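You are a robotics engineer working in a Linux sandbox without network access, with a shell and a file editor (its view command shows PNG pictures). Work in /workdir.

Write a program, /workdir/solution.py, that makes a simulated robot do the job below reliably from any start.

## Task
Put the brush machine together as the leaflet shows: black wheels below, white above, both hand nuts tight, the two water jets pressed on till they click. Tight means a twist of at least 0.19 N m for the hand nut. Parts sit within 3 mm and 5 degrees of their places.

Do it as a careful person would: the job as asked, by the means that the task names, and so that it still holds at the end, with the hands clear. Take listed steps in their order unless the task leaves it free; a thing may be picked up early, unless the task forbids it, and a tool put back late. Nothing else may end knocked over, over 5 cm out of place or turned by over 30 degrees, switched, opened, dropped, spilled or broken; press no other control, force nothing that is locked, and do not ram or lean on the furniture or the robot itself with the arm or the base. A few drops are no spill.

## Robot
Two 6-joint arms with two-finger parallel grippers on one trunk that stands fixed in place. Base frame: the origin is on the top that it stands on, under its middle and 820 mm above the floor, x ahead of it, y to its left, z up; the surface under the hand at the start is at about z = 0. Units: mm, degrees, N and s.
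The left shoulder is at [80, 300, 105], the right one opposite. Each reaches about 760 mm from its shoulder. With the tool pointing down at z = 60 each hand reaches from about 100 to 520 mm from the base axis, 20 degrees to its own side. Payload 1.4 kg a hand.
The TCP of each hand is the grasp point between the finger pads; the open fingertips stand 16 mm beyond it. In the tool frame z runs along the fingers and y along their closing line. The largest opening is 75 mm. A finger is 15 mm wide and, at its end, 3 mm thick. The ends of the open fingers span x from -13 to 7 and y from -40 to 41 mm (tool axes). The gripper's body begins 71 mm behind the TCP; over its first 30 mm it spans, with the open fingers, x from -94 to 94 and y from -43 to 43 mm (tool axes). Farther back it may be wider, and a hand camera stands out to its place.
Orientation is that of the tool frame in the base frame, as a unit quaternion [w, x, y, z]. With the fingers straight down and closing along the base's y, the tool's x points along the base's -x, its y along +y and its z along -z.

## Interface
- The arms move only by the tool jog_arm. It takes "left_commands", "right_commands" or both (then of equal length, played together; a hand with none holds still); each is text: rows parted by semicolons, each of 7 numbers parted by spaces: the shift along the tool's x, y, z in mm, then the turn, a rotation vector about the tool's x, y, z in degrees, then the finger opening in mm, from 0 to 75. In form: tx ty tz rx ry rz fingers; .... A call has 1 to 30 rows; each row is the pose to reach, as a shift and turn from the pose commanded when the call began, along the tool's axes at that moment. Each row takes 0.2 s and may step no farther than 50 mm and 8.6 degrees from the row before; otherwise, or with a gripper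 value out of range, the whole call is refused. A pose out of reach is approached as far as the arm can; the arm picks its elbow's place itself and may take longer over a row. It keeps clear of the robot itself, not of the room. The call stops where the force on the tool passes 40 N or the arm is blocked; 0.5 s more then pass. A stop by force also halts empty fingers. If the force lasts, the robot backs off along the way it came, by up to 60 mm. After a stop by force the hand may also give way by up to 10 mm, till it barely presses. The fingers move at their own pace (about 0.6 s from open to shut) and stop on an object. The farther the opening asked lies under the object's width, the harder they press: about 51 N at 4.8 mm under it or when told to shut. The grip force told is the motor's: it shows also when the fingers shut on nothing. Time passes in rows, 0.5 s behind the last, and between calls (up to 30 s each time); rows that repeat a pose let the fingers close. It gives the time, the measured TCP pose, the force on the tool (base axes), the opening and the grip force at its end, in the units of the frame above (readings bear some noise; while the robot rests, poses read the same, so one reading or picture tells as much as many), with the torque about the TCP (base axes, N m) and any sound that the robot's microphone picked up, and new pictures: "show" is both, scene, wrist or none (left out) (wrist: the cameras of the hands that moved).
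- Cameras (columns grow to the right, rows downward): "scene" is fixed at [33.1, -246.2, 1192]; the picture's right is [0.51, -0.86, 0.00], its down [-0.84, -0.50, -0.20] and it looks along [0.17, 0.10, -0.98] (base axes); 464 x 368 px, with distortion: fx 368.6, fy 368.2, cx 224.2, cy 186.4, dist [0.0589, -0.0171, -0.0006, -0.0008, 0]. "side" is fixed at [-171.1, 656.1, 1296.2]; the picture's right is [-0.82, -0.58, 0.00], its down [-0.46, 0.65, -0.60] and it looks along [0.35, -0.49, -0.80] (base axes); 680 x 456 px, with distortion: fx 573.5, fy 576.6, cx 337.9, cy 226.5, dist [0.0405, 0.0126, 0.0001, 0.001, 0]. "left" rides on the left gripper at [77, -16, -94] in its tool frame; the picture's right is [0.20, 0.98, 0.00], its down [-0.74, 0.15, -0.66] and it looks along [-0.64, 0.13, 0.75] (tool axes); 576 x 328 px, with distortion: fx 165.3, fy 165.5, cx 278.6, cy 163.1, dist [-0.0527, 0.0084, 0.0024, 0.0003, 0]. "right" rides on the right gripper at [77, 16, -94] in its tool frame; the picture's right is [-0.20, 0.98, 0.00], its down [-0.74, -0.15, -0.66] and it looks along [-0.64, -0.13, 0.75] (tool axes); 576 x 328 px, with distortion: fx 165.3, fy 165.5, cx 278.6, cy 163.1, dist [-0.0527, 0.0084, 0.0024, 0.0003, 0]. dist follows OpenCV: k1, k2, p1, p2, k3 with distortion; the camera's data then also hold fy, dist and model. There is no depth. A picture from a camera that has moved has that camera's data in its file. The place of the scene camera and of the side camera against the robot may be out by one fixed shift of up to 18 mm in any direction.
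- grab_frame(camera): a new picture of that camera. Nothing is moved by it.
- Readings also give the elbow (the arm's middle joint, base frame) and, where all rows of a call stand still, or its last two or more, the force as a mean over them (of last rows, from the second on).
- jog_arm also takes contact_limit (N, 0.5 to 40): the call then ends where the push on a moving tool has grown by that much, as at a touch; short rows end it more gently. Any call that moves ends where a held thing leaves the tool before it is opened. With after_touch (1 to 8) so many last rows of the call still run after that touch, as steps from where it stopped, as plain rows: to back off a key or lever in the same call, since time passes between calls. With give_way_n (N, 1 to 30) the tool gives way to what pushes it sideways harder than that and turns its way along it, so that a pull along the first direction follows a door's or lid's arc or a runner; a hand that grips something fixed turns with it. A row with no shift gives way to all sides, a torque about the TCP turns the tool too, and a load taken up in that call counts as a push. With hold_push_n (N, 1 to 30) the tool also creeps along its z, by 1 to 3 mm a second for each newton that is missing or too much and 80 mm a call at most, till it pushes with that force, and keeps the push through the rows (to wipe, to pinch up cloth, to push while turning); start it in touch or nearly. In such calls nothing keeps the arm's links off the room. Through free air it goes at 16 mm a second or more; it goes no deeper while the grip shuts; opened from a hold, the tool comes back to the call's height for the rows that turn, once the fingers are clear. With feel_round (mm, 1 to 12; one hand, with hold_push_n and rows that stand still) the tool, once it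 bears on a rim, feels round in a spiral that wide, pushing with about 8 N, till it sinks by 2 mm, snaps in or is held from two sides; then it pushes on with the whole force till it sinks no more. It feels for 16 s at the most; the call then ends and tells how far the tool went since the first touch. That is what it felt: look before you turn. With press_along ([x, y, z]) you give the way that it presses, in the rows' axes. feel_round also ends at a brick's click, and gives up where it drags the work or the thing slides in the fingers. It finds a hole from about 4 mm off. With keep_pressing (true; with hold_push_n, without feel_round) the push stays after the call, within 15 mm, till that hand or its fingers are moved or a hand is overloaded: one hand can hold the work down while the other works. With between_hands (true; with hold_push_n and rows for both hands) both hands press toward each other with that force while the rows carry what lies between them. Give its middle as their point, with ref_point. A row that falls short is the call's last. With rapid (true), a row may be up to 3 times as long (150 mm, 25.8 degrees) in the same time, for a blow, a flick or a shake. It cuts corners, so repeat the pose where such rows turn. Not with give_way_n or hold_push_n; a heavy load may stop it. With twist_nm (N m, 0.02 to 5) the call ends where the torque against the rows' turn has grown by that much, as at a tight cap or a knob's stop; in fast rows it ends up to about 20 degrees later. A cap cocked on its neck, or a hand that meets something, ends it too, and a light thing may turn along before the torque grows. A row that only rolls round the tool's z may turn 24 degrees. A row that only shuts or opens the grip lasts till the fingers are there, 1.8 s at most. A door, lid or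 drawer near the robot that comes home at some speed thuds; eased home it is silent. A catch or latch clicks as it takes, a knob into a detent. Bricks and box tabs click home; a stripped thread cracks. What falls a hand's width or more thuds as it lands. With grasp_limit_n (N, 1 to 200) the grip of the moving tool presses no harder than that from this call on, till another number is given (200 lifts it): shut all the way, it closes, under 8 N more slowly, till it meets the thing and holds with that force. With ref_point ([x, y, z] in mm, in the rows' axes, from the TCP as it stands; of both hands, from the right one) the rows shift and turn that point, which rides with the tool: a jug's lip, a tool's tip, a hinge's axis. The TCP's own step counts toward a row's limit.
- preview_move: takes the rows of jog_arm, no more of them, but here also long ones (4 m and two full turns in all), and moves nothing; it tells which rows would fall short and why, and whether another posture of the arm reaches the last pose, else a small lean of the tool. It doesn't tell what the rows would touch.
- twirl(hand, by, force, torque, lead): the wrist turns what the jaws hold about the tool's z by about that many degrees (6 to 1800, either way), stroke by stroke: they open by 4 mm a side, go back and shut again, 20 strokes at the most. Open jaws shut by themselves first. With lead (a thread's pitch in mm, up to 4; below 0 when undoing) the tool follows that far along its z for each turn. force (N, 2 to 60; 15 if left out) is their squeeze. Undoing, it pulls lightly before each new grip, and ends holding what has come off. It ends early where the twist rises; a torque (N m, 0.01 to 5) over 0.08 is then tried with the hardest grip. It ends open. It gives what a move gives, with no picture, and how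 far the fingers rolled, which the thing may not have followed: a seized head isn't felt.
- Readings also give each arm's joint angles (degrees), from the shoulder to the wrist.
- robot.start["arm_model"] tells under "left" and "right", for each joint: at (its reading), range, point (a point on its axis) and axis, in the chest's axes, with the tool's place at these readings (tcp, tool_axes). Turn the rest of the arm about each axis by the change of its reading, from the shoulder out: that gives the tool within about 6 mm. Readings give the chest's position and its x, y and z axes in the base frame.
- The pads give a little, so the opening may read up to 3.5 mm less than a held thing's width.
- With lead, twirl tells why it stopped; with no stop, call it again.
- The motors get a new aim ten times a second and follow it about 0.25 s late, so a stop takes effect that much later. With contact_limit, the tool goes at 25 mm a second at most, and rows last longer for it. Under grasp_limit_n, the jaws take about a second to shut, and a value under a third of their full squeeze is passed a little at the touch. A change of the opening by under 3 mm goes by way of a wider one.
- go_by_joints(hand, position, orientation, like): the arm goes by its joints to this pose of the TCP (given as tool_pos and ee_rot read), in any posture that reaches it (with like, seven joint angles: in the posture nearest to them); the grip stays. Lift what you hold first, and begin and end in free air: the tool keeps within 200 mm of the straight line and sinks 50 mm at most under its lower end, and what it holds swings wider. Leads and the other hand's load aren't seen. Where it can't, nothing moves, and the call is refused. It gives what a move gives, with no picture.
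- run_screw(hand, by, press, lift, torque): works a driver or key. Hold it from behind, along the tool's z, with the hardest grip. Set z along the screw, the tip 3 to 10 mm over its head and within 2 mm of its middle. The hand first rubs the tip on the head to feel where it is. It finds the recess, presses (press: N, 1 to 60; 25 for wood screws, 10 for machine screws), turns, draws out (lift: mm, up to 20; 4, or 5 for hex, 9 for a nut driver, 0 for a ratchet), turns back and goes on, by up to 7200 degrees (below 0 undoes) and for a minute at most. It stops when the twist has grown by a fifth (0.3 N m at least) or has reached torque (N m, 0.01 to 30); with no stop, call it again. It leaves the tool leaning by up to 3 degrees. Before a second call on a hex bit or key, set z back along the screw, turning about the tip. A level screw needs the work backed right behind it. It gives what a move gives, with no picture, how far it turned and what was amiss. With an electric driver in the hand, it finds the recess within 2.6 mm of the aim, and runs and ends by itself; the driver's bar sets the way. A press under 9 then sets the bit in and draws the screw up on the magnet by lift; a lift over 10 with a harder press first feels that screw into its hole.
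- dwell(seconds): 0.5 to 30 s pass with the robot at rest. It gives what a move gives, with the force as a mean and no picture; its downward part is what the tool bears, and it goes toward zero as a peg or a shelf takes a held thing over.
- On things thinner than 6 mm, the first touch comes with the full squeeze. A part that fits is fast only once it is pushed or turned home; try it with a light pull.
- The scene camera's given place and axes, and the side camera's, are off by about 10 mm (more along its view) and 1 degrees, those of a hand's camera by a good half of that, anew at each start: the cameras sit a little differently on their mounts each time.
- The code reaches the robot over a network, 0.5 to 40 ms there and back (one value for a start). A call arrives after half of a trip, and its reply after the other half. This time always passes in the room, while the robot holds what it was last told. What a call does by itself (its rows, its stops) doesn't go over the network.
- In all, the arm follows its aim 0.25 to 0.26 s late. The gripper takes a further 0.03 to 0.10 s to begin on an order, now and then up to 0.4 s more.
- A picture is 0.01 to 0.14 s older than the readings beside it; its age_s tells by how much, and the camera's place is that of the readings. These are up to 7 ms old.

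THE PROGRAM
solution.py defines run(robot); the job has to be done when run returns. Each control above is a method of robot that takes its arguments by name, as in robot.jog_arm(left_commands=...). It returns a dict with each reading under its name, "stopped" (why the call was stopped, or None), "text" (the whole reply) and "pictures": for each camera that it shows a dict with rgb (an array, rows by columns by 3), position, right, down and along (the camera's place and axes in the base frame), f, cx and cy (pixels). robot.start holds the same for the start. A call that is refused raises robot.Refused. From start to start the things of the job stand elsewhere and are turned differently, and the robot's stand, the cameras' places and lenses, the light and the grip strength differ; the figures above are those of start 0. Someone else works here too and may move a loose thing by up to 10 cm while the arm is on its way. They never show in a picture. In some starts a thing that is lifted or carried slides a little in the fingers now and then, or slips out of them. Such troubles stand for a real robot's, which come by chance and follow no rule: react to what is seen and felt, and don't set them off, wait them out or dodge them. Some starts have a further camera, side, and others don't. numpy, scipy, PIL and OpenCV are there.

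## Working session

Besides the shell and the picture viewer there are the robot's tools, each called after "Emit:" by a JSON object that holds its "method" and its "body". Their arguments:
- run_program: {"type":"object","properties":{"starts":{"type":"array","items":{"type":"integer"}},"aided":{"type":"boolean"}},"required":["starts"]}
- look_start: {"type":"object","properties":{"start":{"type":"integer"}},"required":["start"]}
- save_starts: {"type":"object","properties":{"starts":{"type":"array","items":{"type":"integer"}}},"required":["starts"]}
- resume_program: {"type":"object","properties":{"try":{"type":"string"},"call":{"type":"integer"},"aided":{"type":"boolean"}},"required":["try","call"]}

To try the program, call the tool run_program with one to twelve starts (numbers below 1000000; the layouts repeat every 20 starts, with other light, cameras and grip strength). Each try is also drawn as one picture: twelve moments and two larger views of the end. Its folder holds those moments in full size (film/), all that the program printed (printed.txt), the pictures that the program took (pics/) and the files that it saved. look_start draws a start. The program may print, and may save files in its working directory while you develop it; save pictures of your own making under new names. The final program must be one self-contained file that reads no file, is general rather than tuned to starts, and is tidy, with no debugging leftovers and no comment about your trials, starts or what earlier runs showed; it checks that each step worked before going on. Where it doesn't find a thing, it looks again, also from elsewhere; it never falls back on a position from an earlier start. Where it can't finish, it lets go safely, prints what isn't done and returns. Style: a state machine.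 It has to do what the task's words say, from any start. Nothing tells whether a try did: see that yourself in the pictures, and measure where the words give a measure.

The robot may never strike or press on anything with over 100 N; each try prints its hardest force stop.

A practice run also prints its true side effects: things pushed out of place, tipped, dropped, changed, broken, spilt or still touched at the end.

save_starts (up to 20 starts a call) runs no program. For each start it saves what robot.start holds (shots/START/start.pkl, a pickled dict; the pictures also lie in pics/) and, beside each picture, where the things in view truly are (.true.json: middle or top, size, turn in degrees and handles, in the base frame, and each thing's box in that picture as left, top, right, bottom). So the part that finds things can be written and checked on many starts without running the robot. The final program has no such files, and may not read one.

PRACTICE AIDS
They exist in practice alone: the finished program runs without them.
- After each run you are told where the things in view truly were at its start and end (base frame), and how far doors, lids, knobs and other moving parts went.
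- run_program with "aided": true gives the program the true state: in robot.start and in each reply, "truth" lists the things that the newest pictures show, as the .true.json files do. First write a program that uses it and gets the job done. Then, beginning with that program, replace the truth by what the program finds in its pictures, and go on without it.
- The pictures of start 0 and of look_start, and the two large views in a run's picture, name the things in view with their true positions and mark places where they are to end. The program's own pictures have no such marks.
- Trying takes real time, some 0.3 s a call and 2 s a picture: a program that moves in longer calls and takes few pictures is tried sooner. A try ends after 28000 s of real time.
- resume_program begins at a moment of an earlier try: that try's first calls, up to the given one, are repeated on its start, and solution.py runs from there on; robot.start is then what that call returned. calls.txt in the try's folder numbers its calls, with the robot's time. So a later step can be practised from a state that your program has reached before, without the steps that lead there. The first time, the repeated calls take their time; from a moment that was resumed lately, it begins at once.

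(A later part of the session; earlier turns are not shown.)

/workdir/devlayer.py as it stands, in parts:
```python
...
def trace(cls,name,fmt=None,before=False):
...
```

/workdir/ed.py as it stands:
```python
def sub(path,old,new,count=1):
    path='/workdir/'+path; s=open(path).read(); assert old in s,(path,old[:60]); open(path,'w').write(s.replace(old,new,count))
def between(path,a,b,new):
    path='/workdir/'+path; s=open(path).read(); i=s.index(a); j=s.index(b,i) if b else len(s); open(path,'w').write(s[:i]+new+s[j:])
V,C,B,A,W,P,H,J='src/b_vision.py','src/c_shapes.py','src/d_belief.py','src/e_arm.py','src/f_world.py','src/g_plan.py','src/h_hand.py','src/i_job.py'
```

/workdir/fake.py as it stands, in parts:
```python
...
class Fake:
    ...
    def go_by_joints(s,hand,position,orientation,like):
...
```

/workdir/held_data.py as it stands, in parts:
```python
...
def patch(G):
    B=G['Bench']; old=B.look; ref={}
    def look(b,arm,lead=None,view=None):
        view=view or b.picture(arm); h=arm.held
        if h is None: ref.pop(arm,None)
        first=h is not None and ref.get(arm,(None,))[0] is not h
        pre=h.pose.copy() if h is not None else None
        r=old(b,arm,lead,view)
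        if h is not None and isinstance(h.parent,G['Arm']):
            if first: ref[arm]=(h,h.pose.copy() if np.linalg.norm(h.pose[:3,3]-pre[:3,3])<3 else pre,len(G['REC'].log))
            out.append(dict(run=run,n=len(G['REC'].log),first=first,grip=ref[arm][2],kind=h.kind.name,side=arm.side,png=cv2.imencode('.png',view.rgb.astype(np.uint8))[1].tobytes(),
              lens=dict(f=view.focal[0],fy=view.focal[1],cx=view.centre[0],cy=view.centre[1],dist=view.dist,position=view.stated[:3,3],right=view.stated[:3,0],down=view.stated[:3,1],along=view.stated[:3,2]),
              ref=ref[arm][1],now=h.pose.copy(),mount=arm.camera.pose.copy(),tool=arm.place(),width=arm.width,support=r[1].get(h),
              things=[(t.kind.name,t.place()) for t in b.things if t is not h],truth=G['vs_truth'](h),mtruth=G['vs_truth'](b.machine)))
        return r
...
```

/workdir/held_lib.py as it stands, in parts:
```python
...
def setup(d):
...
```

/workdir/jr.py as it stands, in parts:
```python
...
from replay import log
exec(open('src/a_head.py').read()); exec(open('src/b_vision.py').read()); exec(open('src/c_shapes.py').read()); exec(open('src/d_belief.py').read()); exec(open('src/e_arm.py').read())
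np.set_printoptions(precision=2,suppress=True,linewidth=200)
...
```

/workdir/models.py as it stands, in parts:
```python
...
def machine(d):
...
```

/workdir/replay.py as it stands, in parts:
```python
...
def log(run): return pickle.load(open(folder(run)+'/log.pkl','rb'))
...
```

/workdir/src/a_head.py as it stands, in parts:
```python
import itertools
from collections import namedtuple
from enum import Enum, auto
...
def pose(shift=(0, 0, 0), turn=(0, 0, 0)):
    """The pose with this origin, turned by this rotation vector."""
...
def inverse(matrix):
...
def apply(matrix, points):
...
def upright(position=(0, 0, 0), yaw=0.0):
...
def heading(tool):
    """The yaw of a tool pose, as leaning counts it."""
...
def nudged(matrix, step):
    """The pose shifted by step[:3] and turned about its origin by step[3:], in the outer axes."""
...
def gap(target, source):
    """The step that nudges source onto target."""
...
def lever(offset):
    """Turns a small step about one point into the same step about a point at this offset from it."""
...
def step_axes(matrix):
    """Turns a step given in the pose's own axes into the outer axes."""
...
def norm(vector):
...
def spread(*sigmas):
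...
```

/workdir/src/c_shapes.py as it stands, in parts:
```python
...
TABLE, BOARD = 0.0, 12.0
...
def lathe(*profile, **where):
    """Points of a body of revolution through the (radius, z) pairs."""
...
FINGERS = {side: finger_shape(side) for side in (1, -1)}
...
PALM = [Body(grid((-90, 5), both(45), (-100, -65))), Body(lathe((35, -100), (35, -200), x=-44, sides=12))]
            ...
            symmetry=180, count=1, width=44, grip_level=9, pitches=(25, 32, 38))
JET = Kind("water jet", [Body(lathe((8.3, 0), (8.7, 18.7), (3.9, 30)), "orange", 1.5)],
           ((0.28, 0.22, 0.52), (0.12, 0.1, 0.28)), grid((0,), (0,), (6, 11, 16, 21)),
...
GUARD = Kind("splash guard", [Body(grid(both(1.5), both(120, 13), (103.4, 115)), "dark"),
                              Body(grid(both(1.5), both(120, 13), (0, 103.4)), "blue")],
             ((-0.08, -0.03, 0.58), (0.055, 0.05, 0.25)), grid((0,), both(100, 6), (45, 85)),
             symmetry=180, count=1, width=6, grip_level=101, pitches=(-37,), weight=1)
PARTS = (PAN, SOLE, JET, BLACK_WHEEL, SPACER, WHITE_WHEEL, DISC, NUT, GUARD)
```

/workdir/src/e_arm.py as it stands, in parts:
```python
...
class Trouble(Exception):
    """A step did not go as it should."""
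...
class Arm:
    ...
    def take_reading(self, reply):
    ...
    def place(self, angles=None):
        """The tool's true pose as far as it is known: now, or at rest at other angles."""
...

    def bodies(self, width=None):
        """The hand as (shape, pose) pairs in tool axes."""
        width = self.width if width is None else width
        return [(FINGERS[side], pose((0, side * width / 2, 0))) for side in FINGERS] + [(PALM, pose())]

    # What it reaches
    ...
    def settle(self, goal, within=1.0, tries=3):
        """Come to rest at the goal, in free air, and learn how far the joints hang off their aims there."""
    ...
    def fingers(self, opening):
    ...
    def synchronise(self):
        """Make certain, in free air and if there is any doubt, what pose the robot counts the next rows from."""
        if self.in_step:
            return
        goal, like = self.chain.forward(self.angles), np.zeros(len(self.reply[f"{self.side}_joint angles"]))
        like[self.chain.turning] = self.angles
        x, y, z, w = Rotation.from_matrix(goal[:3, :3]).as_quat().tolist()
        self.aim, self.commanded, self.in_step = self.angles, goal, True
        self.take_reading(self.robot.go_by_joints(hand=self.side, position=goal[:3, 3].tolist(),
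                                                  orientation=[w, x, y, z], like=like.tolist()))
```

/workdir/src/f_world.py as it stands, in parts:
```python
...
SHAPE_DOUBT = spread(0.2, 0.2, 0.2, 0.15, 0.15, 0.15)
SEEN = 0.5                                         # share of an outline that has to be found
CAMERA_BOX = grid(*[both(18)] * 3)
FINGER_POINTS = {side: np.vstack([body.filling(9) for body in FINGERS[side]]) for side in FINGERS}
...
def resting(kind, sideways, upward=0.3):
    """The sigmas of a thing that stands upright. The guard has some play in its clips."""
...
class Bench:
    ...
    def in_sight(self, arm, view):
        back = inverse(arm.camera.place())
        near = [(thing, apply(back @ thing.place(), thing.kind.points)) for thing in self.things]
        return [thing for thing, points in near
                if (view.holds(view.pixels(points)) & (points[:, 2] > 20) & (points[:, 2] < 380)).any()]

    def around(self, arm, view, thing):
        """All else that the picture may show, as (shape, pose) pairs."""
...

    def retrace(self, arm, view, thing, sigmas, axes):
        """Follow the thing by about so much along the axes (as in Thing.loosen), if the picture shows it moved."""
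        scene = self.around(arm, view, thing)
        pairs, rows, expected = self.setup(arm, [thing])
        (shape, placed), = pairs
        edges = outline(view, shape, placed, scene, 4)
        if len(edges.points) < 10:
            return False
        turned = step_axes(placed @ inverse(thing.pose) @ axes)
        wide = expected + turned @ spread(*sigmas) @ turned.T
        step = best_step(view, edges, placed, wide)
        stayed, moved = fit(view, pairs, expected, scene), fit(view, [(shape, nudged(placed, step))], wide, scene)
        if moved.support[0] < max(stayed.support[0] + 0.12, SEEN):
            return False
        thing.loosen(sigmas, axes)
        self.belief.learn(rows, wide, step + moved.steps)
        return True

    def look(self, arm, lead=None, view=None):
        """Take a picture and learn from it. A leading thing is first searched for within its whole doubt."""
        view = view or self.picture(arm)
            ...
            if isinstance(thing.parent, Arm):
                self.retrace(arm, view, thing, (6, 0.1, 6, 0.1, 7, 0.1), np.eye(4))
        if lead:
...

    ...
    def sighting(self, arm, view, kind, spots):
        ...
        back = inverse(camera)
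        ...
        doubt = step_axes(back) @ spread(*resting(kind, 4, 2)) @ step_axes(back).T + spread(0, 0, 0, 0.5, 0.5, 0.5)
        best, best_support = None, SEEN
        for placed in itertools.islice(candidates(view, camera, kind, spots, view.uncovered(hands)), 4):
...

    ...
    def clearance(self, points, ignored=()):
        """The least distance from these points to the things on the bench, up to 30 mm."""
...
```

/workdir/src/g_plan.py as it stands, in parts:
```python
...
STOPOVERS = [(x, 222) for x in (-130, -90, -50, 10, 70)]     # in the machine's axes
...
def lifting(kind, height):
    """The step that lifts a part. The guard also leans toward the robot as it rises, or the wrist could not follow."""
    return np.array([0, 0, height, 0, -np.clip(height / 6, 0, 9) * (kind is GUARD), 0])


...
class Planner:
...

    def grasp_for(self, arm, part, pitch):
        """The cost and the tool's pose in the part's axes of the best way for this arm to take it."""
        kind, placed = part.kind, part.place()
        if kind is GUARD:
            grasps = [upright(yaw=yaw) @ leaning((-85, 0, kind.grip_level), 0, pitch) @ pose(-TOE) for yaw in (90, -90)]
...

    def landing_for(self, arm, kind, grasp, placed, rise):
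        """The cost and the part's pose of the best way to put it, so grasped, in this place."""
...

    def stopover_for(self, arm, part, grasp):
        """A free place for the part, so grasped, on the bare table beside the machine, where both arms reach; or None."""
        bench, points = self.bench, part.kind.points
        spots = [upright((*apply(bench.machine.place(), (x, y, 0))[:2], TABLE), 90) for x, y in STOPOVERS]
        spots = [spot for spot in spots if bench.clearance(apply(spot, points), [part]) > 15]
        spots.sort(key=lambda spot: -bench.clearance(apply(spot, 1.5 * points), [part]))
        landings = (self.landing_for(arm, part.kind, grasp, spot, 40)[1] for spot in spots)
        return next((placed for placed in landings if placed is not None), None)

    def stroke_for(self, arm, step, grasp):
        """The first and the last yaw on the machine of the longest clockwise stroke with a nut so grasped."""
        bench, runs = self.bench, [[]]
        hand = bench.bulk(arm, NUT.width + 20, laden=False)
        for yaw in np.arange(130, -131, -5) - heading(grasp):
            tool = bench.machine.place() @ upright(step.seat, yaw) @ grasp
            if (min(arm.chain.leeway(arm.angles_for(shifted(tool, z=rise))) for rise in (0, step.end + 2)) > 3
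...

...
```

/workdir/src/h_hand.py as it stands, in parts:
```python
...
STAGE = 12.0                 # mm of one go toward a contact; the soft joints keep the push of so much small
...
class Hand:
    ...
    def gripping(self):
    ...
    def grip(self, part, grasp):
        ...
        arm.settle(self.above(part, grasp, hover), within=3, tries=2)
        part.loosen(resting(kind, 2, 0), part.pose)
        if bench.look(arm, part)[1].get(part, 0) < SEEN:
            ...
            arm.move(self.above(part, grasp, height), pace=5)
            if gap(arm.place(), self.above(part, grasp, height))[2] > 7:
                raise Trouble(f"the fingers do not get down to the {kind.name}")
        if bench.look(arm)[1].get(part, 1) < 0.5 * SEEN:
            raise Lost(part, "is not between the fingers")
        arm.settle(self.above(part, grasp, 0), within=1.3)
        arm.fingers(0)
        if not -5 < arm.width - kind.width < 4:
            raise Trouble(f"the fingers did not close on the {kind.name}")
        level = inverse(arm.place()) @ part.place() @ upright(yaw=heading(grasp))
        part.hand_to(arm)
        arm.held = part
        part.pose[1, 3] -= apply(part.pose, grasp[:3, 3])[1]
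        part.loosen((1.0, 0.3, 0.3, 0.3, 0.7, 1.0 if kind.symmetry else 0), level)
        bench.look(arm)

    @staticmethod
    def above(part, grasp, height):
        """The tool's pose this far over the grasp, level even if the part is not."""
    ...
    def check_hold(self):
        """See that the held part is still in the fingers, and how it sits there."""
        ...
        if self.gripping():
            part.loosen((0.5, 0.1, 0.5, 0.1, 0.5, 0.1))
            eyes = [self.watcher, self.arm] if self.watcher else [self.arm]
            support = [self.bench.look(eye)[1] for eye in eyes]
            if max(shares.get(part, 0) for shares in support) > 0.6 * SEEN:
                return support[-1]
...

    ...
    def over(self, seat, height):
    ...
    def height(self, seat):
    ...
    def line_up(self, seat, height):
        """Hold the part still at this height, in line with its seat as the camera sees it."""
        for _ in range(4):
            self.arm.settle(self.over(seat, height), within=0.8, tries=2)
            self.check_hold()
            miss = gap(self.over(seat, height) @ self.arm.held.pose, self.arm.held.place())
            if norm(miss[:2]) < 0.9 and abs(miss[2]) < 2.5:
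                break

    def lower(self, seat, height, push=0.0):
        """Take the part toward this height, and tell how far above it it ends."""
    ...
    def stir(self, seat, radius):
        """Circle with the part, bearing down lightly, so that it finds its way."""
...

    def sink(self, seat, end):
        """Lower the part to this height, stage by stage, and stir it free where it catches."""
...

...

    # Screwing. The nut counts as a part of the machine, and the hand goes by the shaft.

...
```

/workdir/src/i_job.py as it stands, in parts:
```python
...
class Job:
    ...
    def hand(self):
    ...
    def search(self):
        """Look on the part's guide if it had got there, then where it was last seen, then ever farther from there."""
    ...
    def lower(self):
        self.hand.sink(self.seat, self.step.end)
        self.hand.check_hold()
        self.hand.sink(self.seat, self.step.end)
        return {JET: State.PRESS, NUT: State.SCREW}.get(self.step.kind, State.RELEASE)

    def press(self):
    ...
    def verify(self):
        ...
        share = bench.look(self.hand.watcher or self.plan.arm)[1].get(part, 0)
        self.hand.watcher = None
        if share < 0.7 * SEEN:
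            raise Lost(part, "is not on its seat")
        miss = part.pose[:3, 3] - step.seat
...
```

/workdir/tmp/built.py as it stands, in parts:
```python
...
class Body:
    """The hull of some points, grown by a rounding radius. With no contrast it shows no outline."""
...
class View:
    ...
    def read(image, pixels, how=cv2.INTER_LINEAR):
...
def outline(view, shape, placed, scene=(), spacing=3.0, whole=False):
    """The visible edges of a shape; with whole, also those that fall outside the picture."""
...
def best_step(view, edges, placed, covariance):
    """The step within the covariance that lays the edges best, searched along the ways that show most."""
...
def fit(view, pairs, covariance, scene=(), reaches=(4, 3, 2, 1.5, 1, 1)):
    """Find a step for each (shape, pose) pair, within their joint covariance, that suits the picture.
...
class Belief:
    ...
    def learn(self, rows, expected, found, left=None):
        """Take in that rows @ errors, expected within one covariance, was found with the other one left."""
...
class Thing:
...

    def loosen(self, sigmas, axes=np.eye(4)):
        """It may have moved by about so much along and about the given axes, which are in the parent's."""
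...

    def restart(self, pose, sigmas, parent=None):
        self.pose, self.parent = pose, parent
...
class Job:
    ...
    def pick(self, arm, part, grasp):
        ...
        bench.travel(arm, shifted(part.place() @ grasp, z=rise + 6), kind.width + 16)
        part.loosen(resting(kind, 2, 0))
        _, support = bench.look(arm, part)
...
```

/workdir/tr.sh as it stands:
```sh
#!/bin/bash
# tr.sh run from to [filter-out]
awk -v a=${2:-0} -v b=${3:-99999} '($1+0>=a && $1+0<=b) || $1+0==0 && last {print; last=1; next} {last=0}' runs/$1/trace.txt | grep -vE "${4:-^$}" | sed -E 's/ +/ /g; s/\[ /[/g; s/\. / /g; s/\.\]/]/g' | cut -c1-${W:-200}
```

```bash
cd /workdir && for r in 009_start9 009_start4; do W=230 ./tr.sh $r 36 62 "settle|fingers| -$" | cut -c1-230 | sed 's/ | .*//' | head -32; done; grep -h "lower to .*([0-9]*,)" runs/009_start{9,10,4}/trace.txt runs/008*/trace.txt | sed -E 's/ +/ /g' | cut -c1-130 | head -30
```

```text
38 53 look l macbas:0.92
40 55 look l macbas:0.94
40 55 > survey
42 60 look l macbas:0.89
42 60 find water jet [246 258.4 12 ] [4 -7.6 0 ]
42 60 find water jet [245.4 203.4 12 ] [3.4 -7.6 0 ]
42 60 find black wheel [331 272.1 12 ] [5 -9.9 -0.1]
42 60 find black wheel [332.2 391.3 12 ] [6.2 -10.7 -0.1]
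42 60 find spacer ring [248.5 392.5 12 ] [6.5 -8.5 0 ]
42 60 find spacer ring [247.6 323.4 12 ] [5.6 -7.6 0 ]
42 60 find clamp disc [413.9 271.5 12 ] [82.9 647.5 -0.5]
42 60 look l macbas:0.89 watjet:1.00 watjet:0.80 blawhe:0.99 blawhe:0.93 sparin:0.86 sparin:0.84 cladis:0.52
44 65 look l blawhe:0.95 blawhe:0.91 cladis:0.39
44 65 find splash pan [443.6 324.6 12 ] [4.6 -12.4 -0.5] y-0.7
44 65 look l blawhe:0.95 blawhe:0.91 cladis:0.32 splpan:0.83
47 71 look r macbas:0.92
47 71 find sole brush [412.6 -370.8 12 ] [-11.4 -9.8 0 ] y-0.9
47 71 find white wheel [415.5 -459.5 12 ] [-13.5 -10.5 -0.1]
47 71 find clamp disc [316.2 -464.8 12 ] [-14.8 -8.8 -0.5]
47 71 find hand nut [253.1 -483 12 ] [-13.9 -7 0 ] y-2.7
47 71 find hand nut [251.3 -562.9 12 ] [-15.7 -6.9 0 ] y-0.4
47 71 look r macbas:0.92 solbru:1.00 whiwhe:0.73 cladis:0.93 hannut:0.96 hannut:0.90
49 76 look r macbas:0.84 splpan:0.64 solbru:0.89 whiwhe:0.83 cladis:0.88
49 76 find white wheel [413.2 -565 12 ] [-15.8 -11 -0.1]
49 76 look r macbas:0.85 splpan:0.64 solbru:0.89 whiwhe:0.82 cladis:0.88 whiwhe:0.81
51 81 look r solbru:0.98 whiwhe:0.91 cladis:0.97 hannut:0.90 hannut:0.89 whiwhe:0.74
51 81 find splash guard [505.7 -478.3 12 ] [-13.3 -12.3 -0.5] y-1.6
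51 81 look r solbru:0.97 whiwhe:0.91 cladis:0.97 hannut:0.90 hannut:0.88 whiwhe:0.76 splgua:0.97
51 81 > choose
51 81 plan splpan left direct False at [443.6 324.7 12.1] head -1 pitch 14 q [-5 27 93 50 89 -4]
51 81 > pick
55 93 look l blawhe:0.58 cladis:0.28 splpan:0.85
38 53 look l macbas:0.89
40 56 look l macbas:0.95
40 56 > survey
42 60 look l macbas:0.84
42 60 find water jet [244.7 266.4 12 ] [-0.3 0.4 0 ]
42 60 find water jet [244 211.5 12 ] [-1 0.5 0 ]
42 60 find black wheel [329.1 279.8 12 ] [-0.9 -1.2 -0.1]
42 60 find black wheel [331 399.4 12 ] [-0 -1.6 -0.1]
42 60 find spacer ring [246.1 331.1 12 ] [0.1 0.1 0 ]
42 60 find spacer ring [247.1 400.5 12 ] [0.1 -0.5 0 ]
42 60 find clamp disc [396.8 251.8 12 ] [65.8 627.8 -0.5]
42 60 look l macbas:0.84 watjet:0.95 watjet:0.84 blawhe:0.95 blawhe:0.95 sparin:0.91 sparin:0.79 cladis:0.54
44 66 look l blawhe:0.96 blawhe:0.95 cladis:0.22
44 66 find splash pan [441.8 333.1 12 ] [-1.2 -1.9 -0.5] y-0.9
44 66 look l blawhe:0.97 blawhe:0.95 cladis:0.21 splpan:0.78
47 72 look r macbas:0.93
47 72 find sole brush [420.5 -367.9 12 ] [-3.5 -6.9 0 ] y-0.6
47 72 find clamp disc [324.8 -462.3 12 ] [-6.2 -6.3 -0.5]
47 72 find hand nut [261.7 -481.8 12 ] [-5.3 -5.8 0 ] y-0.5
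47 72 find hand nut [260.8 -561.9 12 ] [-6.2 -5.9 0 ] y-1.7
47 72 look r macbas:0.94 solbru:1.00 cladis:0.91 hannut:0.95 hannut:0.86
49 77 look r macbas:0.74 cladis:0.49 splpan:0.70 solbru:0.69 cladis:0.82
49 77 find white wheel [423.2 -455.6 12 ] [-5.8 -6.6 -0.1]
49 77 find white wheel [423.4 -560.4 12 ] [-5.6 -6.4 -0.1]
49 77 look r macbas:0.71 cladis:0.45 splpan:0.66 solbru:0.69 cladis:0.78 whiwhe:0.81 whiwhe:0.75
51 82 look r macbas:0.98 solbru:0.99 cladis:0.98 hannut:0.75 hannut:0.94 whiwhe:0.86 whiwhe:0.82
51 82 find splash guard [513.9 -472.8 12 ] [-5.1 -6.8 -0.5] y-0.3
51 82 look r macbas:0.98 solbru:0.99 cladis:0.98 hannut:0.79 hannut:0.94 whiwhe:0.86 whiwhe:0.82 splgua:0.97
51 82 > choose
51 82 plan splpan left direct False at [442 332.8 12 ] head -1 pitch 14 q [-5 25 95 47 88 -9]
51 82 > pick
55 94 look l blawhe:0.72 cladis:0.24 splpan:0.82
170 348 lower to -10.8 (7,) h -13.0 off [ -2.4 0.4 -13. 0. 0.8 0. ] F[-3.6 -1.2 2.6] w16.8 T[ 278. -134. 105.] y-131.0 t1
198 412 lower to 1.9 (7,) h -0.9 off [ 0. 0.4 -0.9 0.4 0. -0.1] F[ 3.5 -7.5 8.3] w17.1 T[ 278. -199. 105.] y159.0 t1
156 314 lower to -8.0 (7,) h -11.4 off [ -2.3 -1.9 -11.4 -0.4 0.6 0.1] F[-3.8 -1.5 2.6] w16.9 T[ 278. -134. 105.] y-113.0 t1
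188 389 lower to -4.2 (7,) h -9.1 off [-0.1 -3.5 -9.1 -0.5 -0.2 -0.2] F[ 2.9 -7.5 7. ] w17.1 T[ 278. -198. 105.] y157.0 t1
160 322 lower to -11.6 (7,) h -13.9 off [ -8.3 -5.7 -13.9 -1.2 1.8 -0. ] F[-3.1 -1.2 12.3] w16.6 T[ 264. -146. 97.] y-131.0 t1
161 324 lower to -14.9 (11,) h -16.7 off [ -8.6 -6.7 -16.7 -1.4 2. 0. ] F[-3.3 -1.5 18.6] w16.6 T[ 264. -146. 97.] y-131.0 t1
162 326 lower to -17.7 (15,) h -18.6 off [-10.2 -6.7 -18.6 -1.4 2. 0.1] F[-3.6 -3.3 22.7] w16.6 T[ 264. -146. 97.] y-131.0 t1
163 327 lower to -19.6 (20,) h -20.6 off [-11.8 -7.7 -20.6 -1.7 2.4 0.4] F[-5.2 -1.1 28. ] w16.6 T[ 264. -146. 97.] y-131.0 t1
251 502 lower to -13.6 (7,) h -14.4 off [ -5.4 13. -14.4 2.4 0.9 0.2] F[-0.2 -2. 13. ] w17.1 T[ 272. -118. 97.] y159.0 t1
252 503 lower to -15.4 (11,) h -15.2 off [ -6.3 12.6 -15.2 2.5 0.9 -0.1] F[ 0.5 1.2 16.9] w17.1 T[ 272. -118. 97.] y159.0 t1
253 505 lower to -16.2 (15,) h -16.1 off [ -6.4 13.3 -16.1 2.5 0.9 -0. ] F[-0.6 1.9 19.1] w17.1 T[ 272. -118. 97.] y159.0 t2
254 507 lower to -17.1 (20,) h -18.5 off [ -7.4 14.3 -18.5 2.9 1. -0.1] F[-2.1 3.4 21.9] w17.1 T[ 272. -118. 97.] y159.0 t2
255 509 lower to -19.5 (26,) h -25.3 off [ -9. 17.5 -25.3 3.8 1.6 -0. ] F[-1.1 0.8 28.4] w17.1 T[ 272. -117. 97.] y160.0 t2
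291 587 lower to 4.5 (7,) h 0.3 off [-1.4 -0.2 0.3 -0.3 0.2 0.1] F[2.5 3.3 5.1] w16.8 T[ 278. -135. 106.] y139.0 t0
292 588 lower to -0.7 (11,) h -1.0 off [-1. -0.1 -1. -0.1 0. 0. ] F[ 1.7 3.3 11.7] w16.8 T[ 278. -135. 105.] y139.0 t0
```

```bash
cd /workdir && W=200 ./tr.sh 009_start9 400 480 | sed -E 's/(look [lr]).*((whiwhe|cladis):[0-9.]+ [^|]*)\|/\1 \2|/' | cut -c1-170
```

```text
400 856 lower to 17.8 h 16.1 off [-1.1 -0.7 16.1 -0.5 0.5 0.1] F[4.9 3.1 4.4] w32.4 T[354 -91 183] y-26.0 t1
401 858 lower to 4.1 h 2.3 off [-1.3 -1 2.3 -0.4 0.5 -0 ] F[4 3.4 3.5] w32.3 T[354 -91 169] y-26.0 t1
402 859 lower to -1.0 h 0.0 off [-1.3 -0.1 0.1 -0.1 0.1 0.1] F[5.5 2.6 4.8] w32.3 T[354 -91 167] y-26.0 t0
403 859 look r whiwhe:0.76 | whiwhe[-4.4 -8.5 0.3] macbas[-5.8 -7.5 -0.3] y-1.6
403 859 > release
404 860 fingers 52.0 F[3.7 3.3 3.2] w52.2
406 863 > verify
407 863 look r whiwhe:0.87 splgua:1.00 | macbas[-5.8 -7.5 -0.3] y-1.6
407 863 > choose
407 863 plan whiwhe right direct True at [413 -565.2 12 ] head -30 pitch 32 q [-35 19 102 24 89 -6]
407 863 > pick
411 882 settle [-0.7 -0.6 -1.7 0.2 0.2 -0.1] droop [0.1 5.3 2.9 0.8 0.8 -0.5]
412 882 look r whiwhe:0.82 splgua:0.94 | whiwhe[-16.6 -10.3 -0 ]
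414 884 TROUBLE pick: the fingers do not get down to the white wheel
414 884 > recover
415 885 fingers 52.0 F[1.4 -0.4 2.5] w52.2
417 888 > choose
417 888 plan whiwhe right direct True at [412.5 -565.3 12 ] head -30 pitch 32 q [-35 18 102 24 89 -6]
417 888 > pick
421 900 settle [-0 -0.2 0.6 0 -0.2 0 ] droop [-0.5 -1.3 3.1 0.7 -0.7 -1 ]
422 900 look r whiwhe:0.88 splgua:0.94 | whiwhe[-16.7 -10 -0 ]
425 902 look r whiwhe:0.81 splgua:0.94 | 
426 907 settle [0.1 0.1 0.2 -0.1 0.1 -0 ] droop [-0.2 -1.3 2.7 1.1 0 -1 ]
427 908 fingers 0 F[0.1 -0.6 0.1] w32.4
428 908 look r whiwhe:0.70 splgua:0.94 | whiwhe[-16.6 -9.9 0.3]
429 910 > bring
431 916 look r whiwhe:0.65 splgua:0.98 | whiwhe[-9.1 -7.8 0.7] macbas[-5.8 -7.5 -0.3] y-1.6
433 925 settle [0.5 -0.4 0.8 -0.1 -0.1 -0.1] droop [-0.3 0.1 0.7 0.6 0.9 -0.6]
434 925 look r whiwhe:0.64 splgua:0.98 | whiwhe[-8.3 -7.4 0.4] macbas[-5.8 -7.5 -0.3] y-1.6
436 934 settle [0.6 0.7 -0.5 0.1 -0 0.1] droop [0.4 0.2 1.8 -0.5 0.6 -0.2]
437 934 look r whiwhe:0.76 splgua:0.98 | whiwhe[-8.7 -7.7 0.8] macbas[-5.8 -7.5 -0.3] y-1.6
439 942 settle [0.6 -0.2 0.2 0 -0.1 -0 ] droop [0.1 -0.3 1.8 -0.6 0.8 -0.4]
440 942 look r whiwhe:0.74 splgua:0.98 | whiwhe[-8.4 -8.3 0.6] macbas[-5.8 -7.5 -0.3] y-1.6
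441 946 settle [0.1 -0.4 0.2 -0.1 -0.1 -0 ] droop [-0.1 -0.6 1.8 -0.9 1.2 -0.6]
442 946 look r whiwhe:0.75 splgua:0.97 | whiwhe[-9.2 -7.6 0.6] macbas[-5.8 -7.5 -0.3] y-1.6
442 946 > lower
443 948 lower to 56.4 h 55.6 off [0.4 -0.1 55.6 -0.1 0.3 -0 ] F[3.8 0.6 4.7] w32.4 T[356 -242 222] y-56.0 t1
444 950 lower to 43.6 h 42.7 off [0.2 -0.6 42.7 -0 0.5 -0.1] F[4.7 1.8 4.8] w32.4 T[356 -242 209] y-56.0 t1
445 952 lower to 30.7 h 33.4 off [-0.7 0.4 33.4 0.1 -0.2 0.1] F[1.6 0.1 3 ] w32.4 T[355 -242 200] y-56.0 t0
446 954 lower to 21.4 h 20.1 off [-1 -1 20.1 -0 0.6 -0 ] F[3.1 1.8 3.6] w32.4 T[355 -242 186] y-56.0 t1
447 956 lower to 8.1 h 6.6 off [-1.6 -0.1 6.6 -0.2 0.8 0.1] F[4.3 -0.7 3.2] w32.4 T[354 -242 173] y-56.0 t1
448 957 lower to -1.0 h 0.6 off [-1.2 -0.7 0.6 -0 0.3 0 ] F[3.1 0.8 4.9] w32.4 T[354 -242 167] y-56.0 t1
449 957 look r whiwhe:0.74 splgua:0.98 | whiwhe[-8.5 -7.6 0.9] t0.2/1 macbas[-5.8 -7.5 -0.3] y-1.6
449 957 > release
450 958 fingers 52.0 F[2.3 1.3 4.2] w52.2
452 961 > verify
453 961 look r whiwhe:0.87 splgua:0.96 | macbas[-5.8 -7.5 -0.3] y-1.6
453 961 > choose
453 961 plan cladis right direct True at [317.6 -464.3 11.7] head -15 pitch 32 q [-34 -7 136 18 82 -18]
453 961 > pick
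455 974 settle [-1.1 1 -1 0.3 0.1 0 ] droop [-0.5 -0.5 2.5 -0.1 0.1 -0.7]
456 974 look r cladis:0.96 hannut:0.83 hannut:0.96 splgua:0.99 | cladis[-12.7 -7.6 -0.8] macbas[-5.8 -7.5 -0.3] y-1.6
459 977 look r cladis:0.89 hannut:0.90 hannut:0.97 splgua:1.00 | macbas[-5.8 -7.5 -0.3] y-1.6
460 982 settle [0.1 1.2 0 -0 0.1 0.2] droop [0.6 -0.9 2.6 0.5 0.5 -0.6]
461 983 fingers 0 F[-2.1 2 -0.2] w42.6
462 983 look r cladis:0.78 hannut:0.96 hannut:0.94 splgua:1.00 | cladis[-11.3 -6.9 -0.7] t0.3/1 macbas[-5.8 -7.5 -0.3] y-1.6
463 985 > bring
466 994 retrace MOVED cladis
466 994 look r whiwhe:0.87 splgua:1.00 | cladis[-4.9 -7.5 0.1] t0.3/1 macbas[-5.8 -7.5 -0.4] y-1.6
468 1002 settle [1.3 0.1 -0.5 0 -0.1 -0 ] droop [-0.3 4.4 1.8 -0.2 0.3 -0.9]
469 1002 look r whiwhe:0.85 splgua:1.00 | cladis[-4.9 -8 -0.8] t0.1/1 macbas[-5.8 -7.5 -0.4] y-1.6
471 1011 settle [-1.1 -0.1 -0.3 -0 0.1 0.1] droop [-0 3.9 2.8 -0.8 -0.1 -1.3]
472 1011 look r whiwhe:0.82 splgua:0.99 | cladis[-4.2 -7.7 -0.8] t0.1/1 macbas[-5.8 -7.5 -0.4] y-1.6
474 1019 settle [-0.4 0.4 1.6 0.2 -0.2 0.1] droop [-0.1 2 0.9 0.3 -0.2 -1.2]
475 1019 look r whiwhe:0.85 splgua:0.99 | cladis[-4.6 -7.6 -0.8] t0.3/1 macbas[-5.8 -7.5 -0.4] y-1.6
477 1027 settle [-0.1 -0.2 0.8 -0 -0.2 -0.1] droop [0.4 0.7 -0.1 0.2 1 -1 ]
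478 1027 look r whiwhe:0.81 splgua:0.99 | cladis[-4.2 -8.2 -0.7] t0.2/1 macbas[-5.8 -7.5 -0.4] y-1.6
478 1027 > lower
479 1029 lower to 22.6 h 19.5 off [0.9 -0 19.5 -0.3 0.4 -0.1] F[4.4 3.7 4 ] w42.6 T[356 -91 209] y-38.0 t1
480 1031 lower to 7.5 h 5.0 off [-0.1 0.5 5 -0.4 0.5 0 ] F[4.2 3.5 3.8] w42.6 T[355 -91 194] y-38.0 t1
```

```bash
cd /workdir && python3 calls.py 009_start9 408 427 right | cut -c1-150; python3 - <<'E'
from replay import log
L=log('009_start9')
for n in (411,413,414,415,421,423,424): print(n,L['log'][n-1][2].get('right_joint angles'),L['log'][n-1][1].get('right_commands','')[-60:])
E
timeout 400 python3 replay.py 009_start9 412,422,425 "scale=1.5"
```

```text
408 jog_arm 30 {} 871.3 [ 437.4 -574.5  173.7] F [ 7.1 -3.7  3.4] T [0.0, 0.1, -0.07] w 52.2 0.0 None
409 jog_arm 9 {} 873.6 [ 422.8 -564.1   89.1] F [ 6.  -4.4  1.4] T [0.06, 0.1, -0.03] w 52.2 0.1 None
410 jog_arm 17 {} 877.6 [ 423.5 -560.9   82.4] F [ 0.7  0.  -0.4] T [-0.01, 0.02, -0.04] w 52.2 0.0 None
411 jog_arm 17 {} 881.5 [ 424.4 -562.1   85.5] F [ 1.9 -1.1 -0.9] T [0.0, 0.0, 0.0] w 52.2 0.1 None
412 grab_frame 1 {'camera': 'right'}
413 jog_arm 4 {} 883.0 [ 426.  -562.    78.6] F [ 2.3 -1.8  2.2] T [0.07, 0.08, -0.01] w 52.2 0.0 None
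414 jog_arm 4 {} 884.4 [ 425.6 -563.6   70.5] F [ 1.  -0.5  3. ] T [0.07, 0.08, 0.0] w 52.2 0.1 None
415 jog_arm 2 {} 885.3 [ 426.  -563.8   70.6] F [ 1.4 -0.4  2.5] T [0.05, 0.05, 0.01] w 52.2 0.0 None
416 jog_arm 4 {} 886.6 [ 427.6 -562.2   90.5] F [-0.5  0.5 -3.5] T [-0.07, -0.1, -0.03] w 52.2 0.1 None
417 jog_arm 4 {} 888.0 [ 401.9 -548.8  100. ] F [ 5.  -2.8  1.2] T [0.0, -0.03, -0.04] w 52.2 0.0 None
418 go_by_joints 1  889.8 [ 402.2 -548.3   99.4] F [ 0.2 -0.8 -0.8] T [0.0, -0.01, -0.02] w 52.2 0.0 None
419 jog_arm 5 {} 891.4 [ 423.9 -561.3   98.8] F [-5.5  3.3 -2.4] T [-0.07, -0.05, 0.09] w 52.2 0.0 None
420 jog_arm 18 {} 895.5 [ 424.5 -561.7   92.9] F [-1.8  1.3 -1. ] T [-0.01, -0.04, 0.02] w 52.2 0.1 None
421 jog_arm 17 {} 899.5 [ 424.4 -561.9   87.8] F [-1.7  3.3 -1.9] T [-0.03, 0.0, -0.02] w 52.2 0.1 None
422 grab_frame 1 {'camera': 'right'}
423 jog_arm 4 {} 901.0 [ 425.9 -561.7   79. ] F [ 0.6 -1.3  2.8] T [0.06, 0.07, 0.03] w 52.2 0.0 None
424 jog_arm 5 {} 902.5 [ 425.5 -563.2   68.2] F [ 0.  -0.3  2.7] T [0.07, 0.09, -0.01] w 52.2 0.1 None
425 grab_frame 1 {'camera': 'right'}
426 jog_arm 17 {} 906.6 [ 424.4 -561.4   61.3] F [-1.9  1.4 -1.1] T [-0.07, -0.03, 0.02] w 52.2 0.1 None
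427 jog_arm 2 {} 907.7 [ 424.6 -561.2   61.5] F [ 0.1 -0.6  0.1] T [0.0, -0.03, 0.0] w 32.4 50.2 None
411 [-35.5, 17.6, 0.0, 97.5, 30.0, 88.9, -6.3] .659 52.000; -2.931 -0.164 -1.767 0.078 -0.428 -0.047 52.000
413 [-35.4, 17.6, 0.0, 99.3, 27.4, 88.9, -6.3] 9 0.056 52.000; 12.134 1.487 15.204 0.179 0.469 0.056 52.000
414 [-35.6, 17.7, 0.0, 101.4, 24.5, 88.9, -6.3] 02 0.279 52.000; 7.385 -2.141 9.632 0.080 0.002 0.279 52.000
415 [-35.6, 17.7, 0.0, 101.5, 24.4, 88.9, -6.3] 000 0.000 52.000; 0.000 0.000 0.000 0.000 0.000 0.000 52.000
421 [-35.5, 17.1, 0.0, 97.6, 29.9, 88.9, -6.3] 02 -0.582 52.000; 2.762 0.183 3.661 0.002 0.605 0.035 52.000
423 [-35.3, 17.5, 0.0, 99.4, 27.5, 88.9, -6.2] -0.195 52.000; 13.101 3.407 16.484 0.403 0.722 -0.195 52.000
424 [-35.6, 17.9, 0.0, 101.6, 24.3, 88.9, -6.3] 0.014 52.000; 7.344 -2.889 9.602 -0.208 -0.033 -0.014 52.000
```

View /workdir/tmp/v.png

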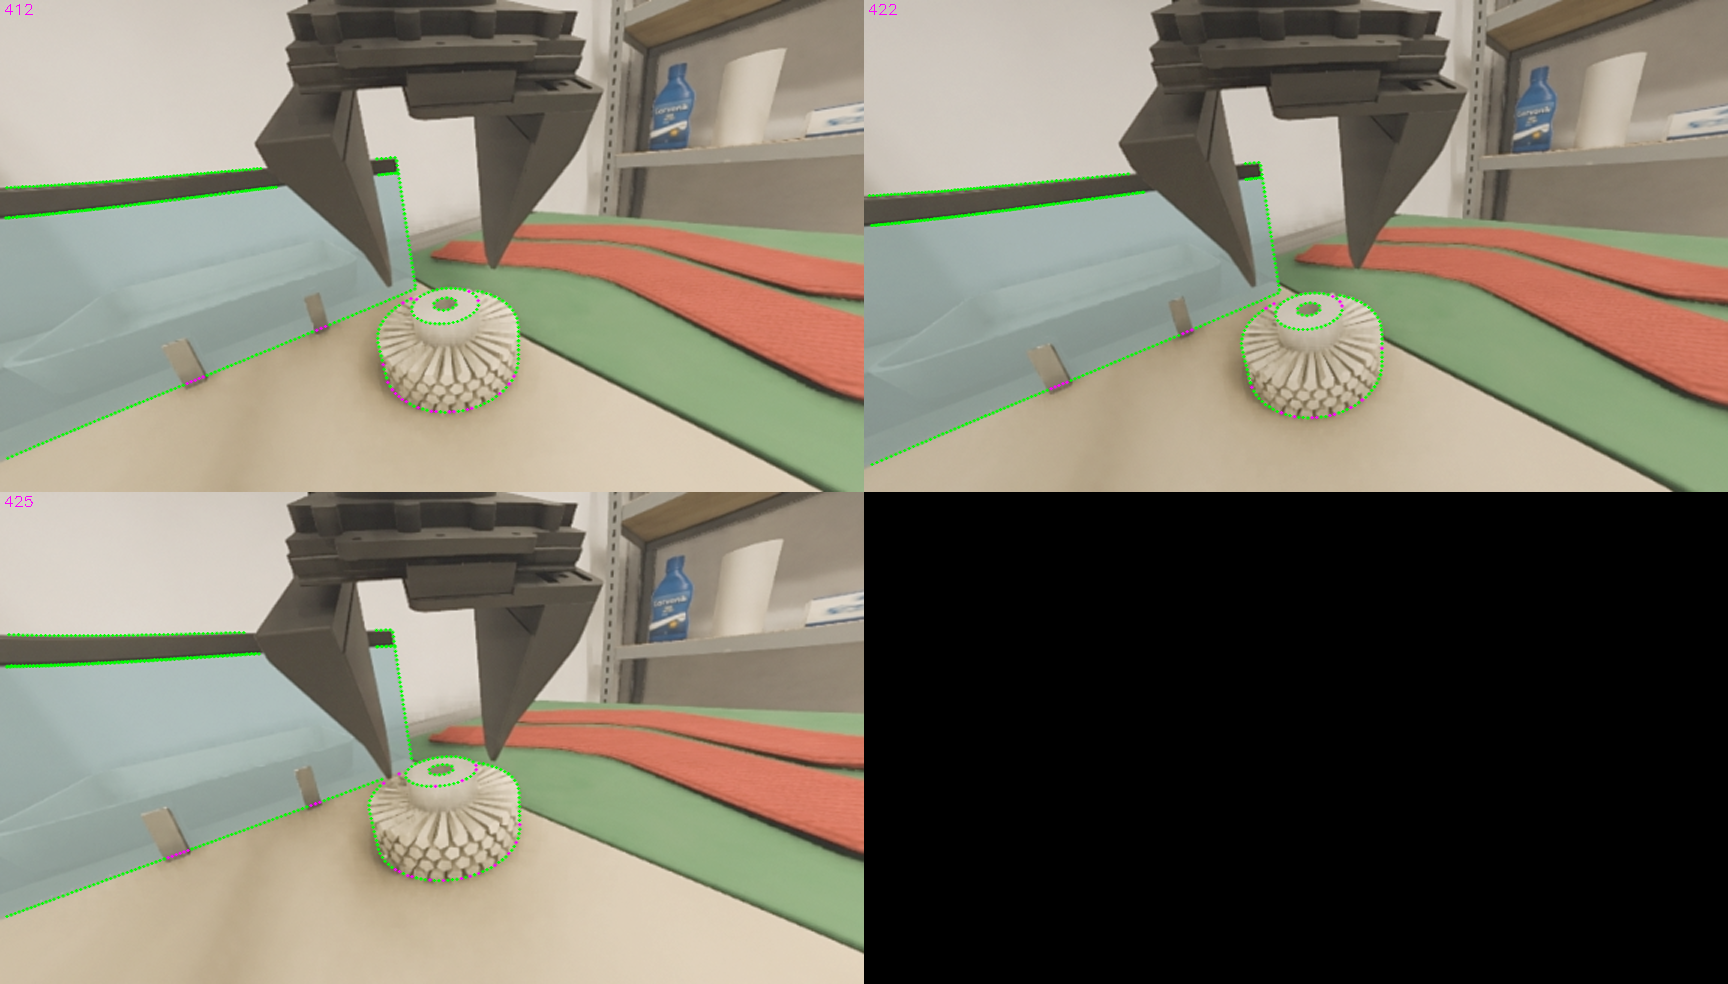

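```bash
cd /workdir && cp -r src old/src_009 && python3 - <<'E'
from ed import *
# shapes
sub(C,'''[Body(lathe((8.3, 0), (8.7, 18.7), (3.9, 30)), "orange", 1.5)],''','''[Body(lathe((8.3, 0), (8.7, 18.7)), "orange", 1.5), Body(lathe((8.7, 18.7), (3.9, 30)), "any")],''')
sub(C,"grip_level=101","grip_level=105")
# belief
between(B,"    def loosen(","    def restart(",'''    def play(self, sigmas, axes=None):
        """The covariance of a move by about so much along and about its own axes, or others given in the parent's."""
        axes = self.pose if axes is None else axes
        steps = lever(self.pose[:3, 3] - axes[:3, 3]) @ step_axes(axes)
        return steps @ spread(*sigmas) @ steps.T

    def loosen(self, sigmas, axes=None):
        self.belief.covariance[self.slot, self.slot] += self.play(sigmas, axes)

''')
# arm
sub(A,'''    def bodies(self, width=None):
        """The hand as (shape, pose) pairs in tool axes."""
        width = self.width if width is None else width
        return [(FINGERS[side], pose((0, side * width / 2, 0))) for side in FINGERS] + [(PALM, pose())]
''','''    def bodies(self):
        """The hand as (shape, pose) pairs in tool axes."""
        return [(FINGERS[side], pose((0, side * self.width / 2, 0))) for side in FINGERS] + [(PALM, pose())]

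    def level(self):
        """Axes at the TCP, given in the tool's, whose y is the closing line and whose z points up."""
        up = self.place()[2]
        return pose(turn=(0, np.degrees(np.arctan2(up[0], up[2])), 0))
''')
sub(A,'''"""Make certain, in free air and if there is any doubt, what pose the robot counts the next rows from."""''','''"""Make certain, if there is any doubt, what pose the robot counts the next rows from."""''')
between(A,"        self.take_reading(self.robot.go_by_joints(",None,'''        with contextlib.suppress(self.robot.Refused):
            self.take_reading(self.robot.go_by_joints(hand=self.side, position=goal[:3, 3].tolist(),
                                                      orientation=[w, x, y, z], like=like.tolist()))


''')
sub('src/a_head.py',"import itertools\n","import contextlib\nimport itertools\n")
# world
sub(W,'''SEEN = 0.5                                         # share of an outline that has to be found
''','''SEEN, RECOGNISED = 0.5, 0.6                        # share of the outline that shows a known thing, and a new one
SLIDE = (1.2, 0.1, 4, 0.1, 4, 0.1)                 # how a part may slide between the fingers: mostly down, and turning
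''')
sub(W,"best, best_support = None, SEEN","best, best_support = None, RECOGNISED")
sub(W,'''        back = inverse(arm.camera.place())
        near = [(thing, apply(back @ thing.place(), thing.kind.points)) for thing in self.things]
''','''        """The things in the picture, but for the guard in the camera's own hand, which shows only its edge."""
        back = inverse(arm.camera.place())
        near = [(thing, apply(back @ thing.place(), thing.kind.points)) for thing in self.things
                if not (thing.kind is GUARD and thing is arm.held)]
''')
between(W,"    def retrace(","    def look(",'''    def retrace(self, arm, view, part):
        """Follow a held part if the picture shows that it has slid in the fingers."""
        scene = self.around(arm, view, part)
        pairs, rows, expected = self.setup(arm, [part])
        (shape, placed), = pairs
        edges = outline(view, shape, placed, scene, 4)
        if len(edges.points) < 10:
            return False
        turned = step_axes(placed @ inverse(part.pose))
        wide = expected + turned @ part.play(SLIDE, part.parent.level()) @ turned.T
        step = best_step(view, edges, placed, wide)
        stayed, moved = fit(view, pairs, expected, scene), fit(view, [(shape, nudged(placed, step))], wide, scene)
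        if moved.support[0] < max(stayed.support[0] + 0.1, 0.9 * SEEN):
            return False
        part.loosen(SLIDE, part.parent.level())
        self.belief.learn(rows, wide, step + moved.steps)
        return True

''')
sub(W,"self.retrace(arm, view, thing, (6, 0.1, 6, 0.1, 7, 0.1), np.eye(4))","self.retrace(arm, view, thing)")
# plan
sub(P,"-np.clip(height / 6, 0, 9) * (kind is GUARD)","-np.clip(height / 5 - 5, 0, 8) * (kind is GUARD)")
sub(P,'''    def grasp_for(self, arm, part, pitch):
        """The cost and the tool's pose in the part's axes of the best way for this arm to take it."""
        kind, placed = part.kind, part.place()
''','''    def grasp_for(self, arm, part, pitch, placed=None):
        """The cost and the tool's pose in the part's axes of the best way to take it, where it is or at that pose."""
        kind, placed = part.kind, part.place() if placed is None else placed
''')
between(P,"    def stopover_for(","    def stroke_for(",'''    def stopover_for(self, arm, part, grasp):
        """The best free place on the bare table for the part, so grasped, to wait for the right arm; or None."""
        bench, kind = self.bench, part.kind
        best = np.inf, None
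        for x, y in STOPOVERS:
            spot = upright((*apply(bench.machine.place(), (x, y, 0))[:2], TABLE), 90)
            if bench.clearance(apply(spot, kind.points), [part]) > 15:
                cost, placed = self.landing_for(arm, kind, grasp, spot, 40)
                if cost < best[0]:
                    cost += 2 * self.grasp_for(bench.right, part, kind.pitches[0], placed)[0]
                    cost += (30 - bench.clearance(apply(spot, 1.5 * kind.points), [part])) / 10
                    best = min(best, (cost, placed), key=lambda option: option[0])
        return best[1]

''')
# hand
sub(H,"part.loosen(resting(kind, 2, 0), part.pose)","part.loosen(resting(kind, 2, 0))")
sub(H,'''            if gap(arm.place(), self.above(part, grasp, height))[2] > 7:
                raise Trouble(f"the fingers do not get down to the {kind.name}")
''','''            self.check_depth(part, grasp, height + 12)
''')
sub(H,'''        arm.fingers(0)
        if not -5 < arm.width - kind.width < 4:
            raise Trouble(f"the fingers did not close on the {kind.name}")
        level = inverse(arm.place()) @ part.place() @ upright(yaw=heading(grasp))
''','''        self.check_depth(part, grasp, 5)
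        arm.fingers(0)
        if not -5 < arm.width - kind.width < 4:
            raise Trouble(f"the fingers did not close on the {kind.name}")
''')
sub(H,'''1.0 if kind.symmetry else 0), level)
        bench.look(arm)
''','''1.0 if kind.symmetry else 0), arm.level())
        bench.look(arm)

    def check_depth(self, part, grasp, height):
        if self.arm.place()[2, 3] > self.above(part, grasp, height)[2, 3]:
            raise Trouble(f"the fingers do not get down to the {part.kind.name}")
''')
sub(H,"part.loosen((0.5, 0.1, 0.5, 0.1, 0.5, 0.1))","part.loosen((0.5, 0.1, 0.5, 0.1, 0.5, 0.1), self.arm.level())")
sub(H,"if max(shares.get(part, 0) for shares in support) > 0.6 * SEEN:","if max((shares[part] for shares in support if part in shares), default=1) > 0.6 * SEEN:")
sub(H,'''        for _ in range(4):
            self.arm.settle(self.over(seat, height), within=0.8, tries=2)''','''        for tolerance in (1.0, 1.1, 1.4, 1.4):
            self.arm.settle(self.over(seat, height), within=0.8, tries=2)''')
sub(H,"if norm(miss[:2]) < 0.9 and","if norm(miss[:2]) < tolerance and")
between(H,"    def sink(","    # Screwing.",'''    def check_guide(self, seat):
        """Refuse to go on with a part that has been turned aside, or is deeper than its seat."""
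        miss = gap(self.arm.held.place(), self.bench.machine.place() @ seat)
        if norm(miss[:2]) > 6 or miss[2] < -4.5:
            raise Trouble(f"the {self.arm.held.kind.name} has missed its guide")

    def sink(self, seat, end):
        """Lower the part to this height, stage by stage, and stir it free where it catches."""
        radii = [2, 3.5, 2, 5, 3.5]
        while self.height(seat) > end + (2 if len(radii) > 3 else 3.5):
            goal = max(self.height(seat) - STAGE, end - 1)
            if self.lower(seat, goal) > 3 and self.lower(seat, goal, push=2) > 3:
                self.lower(seat, self.height(seat))
                self.check_hold()
                self.check_guide(seat)
                if not radii:
                    raise Trouble(f"the {self.arm.held.kind.name} does not go down")
                if self.height(seat) > end + 2:
                    self.stir(seat, radii.pop(0))

    def withdraw(self, seat, height):
        """Take the part back up to this height. Tells whether it came."""
        while self.height(seat) < height - 5:
            start = self.height(seat)
            for pull in (0, 4, 8):
                self.lower(seat, min(start + STAGE, height), -pull)
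                if self.height(seat) > start + 3:
                    break
            else:
                self.lower(seat, self.height(seat))
                return False
        return True

    def press(self, seat):
        """Press a jet on till it clicks. One that made no sound has to stand a light pull."""
        for push in (7, 11, 15, 20):
            if "snap" not in self.arm.heard:
                self.check_guide(seat)
                self.lower(seat, self.height(seat) - 1, push)
        self.lower(seat, self.height(seat) + 0.5)
        if "snap" not in self.arm.heard:
            self.check_hold()
            if abs(self.height(seat)) > 2.5 or self.lower(seat, 1, push=-5) > 1.5:
                raise Trouble("the water jet does not click on")
            self.lower(seat, self.height(seat) - 0.5)

''')
# job
sub(J,'''        self.hand.check_hold()
        self.hand.sink(self.seat, self.step.end)
''','''        self.hand.check_hold()
        self.hand.check_guide(self.seat)
        self.hand.sink(self.seat, self.step.end)
''')
sub(J,'''        hand.watcher = None
        if hand.gripping():''','''        hand.watcher = None
        hand.arm.synchronise()
        if hand.gripping():''')
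E
grep -n "watcher" src/*.py
```

```text
src/h_hand.py:13:        self.watcher = None
src/h_hand.py:72:            eyes = [self.watcher, self.arm] if self.watcher else [self.arm]
src/i_job.py:199:            hand.watcher = bench.other(hand.arm)
src/i_job.py:200:            bench.view_from(hand.watcher, apply(bench.machine.place(), (-45, 190, 110)), -40, 40, bench.machine)
src/i_job.py:234:        share = bench.look(self.hand.watcher or self.plan.arm)[1].get(part, 0)
src/i_job.py:235:        self.hand.watcher = None
src/i_job.py:250:        hand.watcher = None
```

```bash
cd /workdir && python3 - <<'E'
import re,glob,collections,numpy as np
S=collections.defaultdict(list)
for f in glob.glob('/workdir/runs/00[89]*/trace.txt'):
    L=open(f).read().split('\n'); kind=None
    for i,l in enumerate(L):
        m=re.search(r' plan (\w+) ',l)
        if m: kind=m[1]
        if l.endswith('> verify') and ' look ' in L[i+1]:
            v=re.findall(kind+r':(\d\.\d\d)',L[i+1])
            if v: S[kind].append(min(map(float,v)))
for k,v in S.items(): print(k,sorted(v))
E
```

```text
blawhe [0.65, 0.67, 0.67, 0.75, 0.75, 0.77, 0.79, 0.82, 0.82]
sparin [0.94, 0.97, 1.0, 1.0, 1.0, 1.0, 1.0, 1.0, 1.0]
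whiwhe [0.74, 0.78, 0.8, 0.81, 0.81, 0.83, 0.84, 0.87, 0.87]
cladis [0.76, 0.76, 0.77, 0.89, 0.9, 0.9, 0.91, 0.92, 0.93]
splgua [0.32, 0.47, 0.68, 1.0]
splpan [0.67, 0.71, 0.71, 0.73, 0.81, 0.83]
hannut [0.81, 0.97, 1.0, 1.0, 1.0, 1.0]
solbru [0.17, 0.68, 0.83, 0.95, 0.97]
watjet [0.29, 0.82, 0.95, 1.0, 1.0]
```

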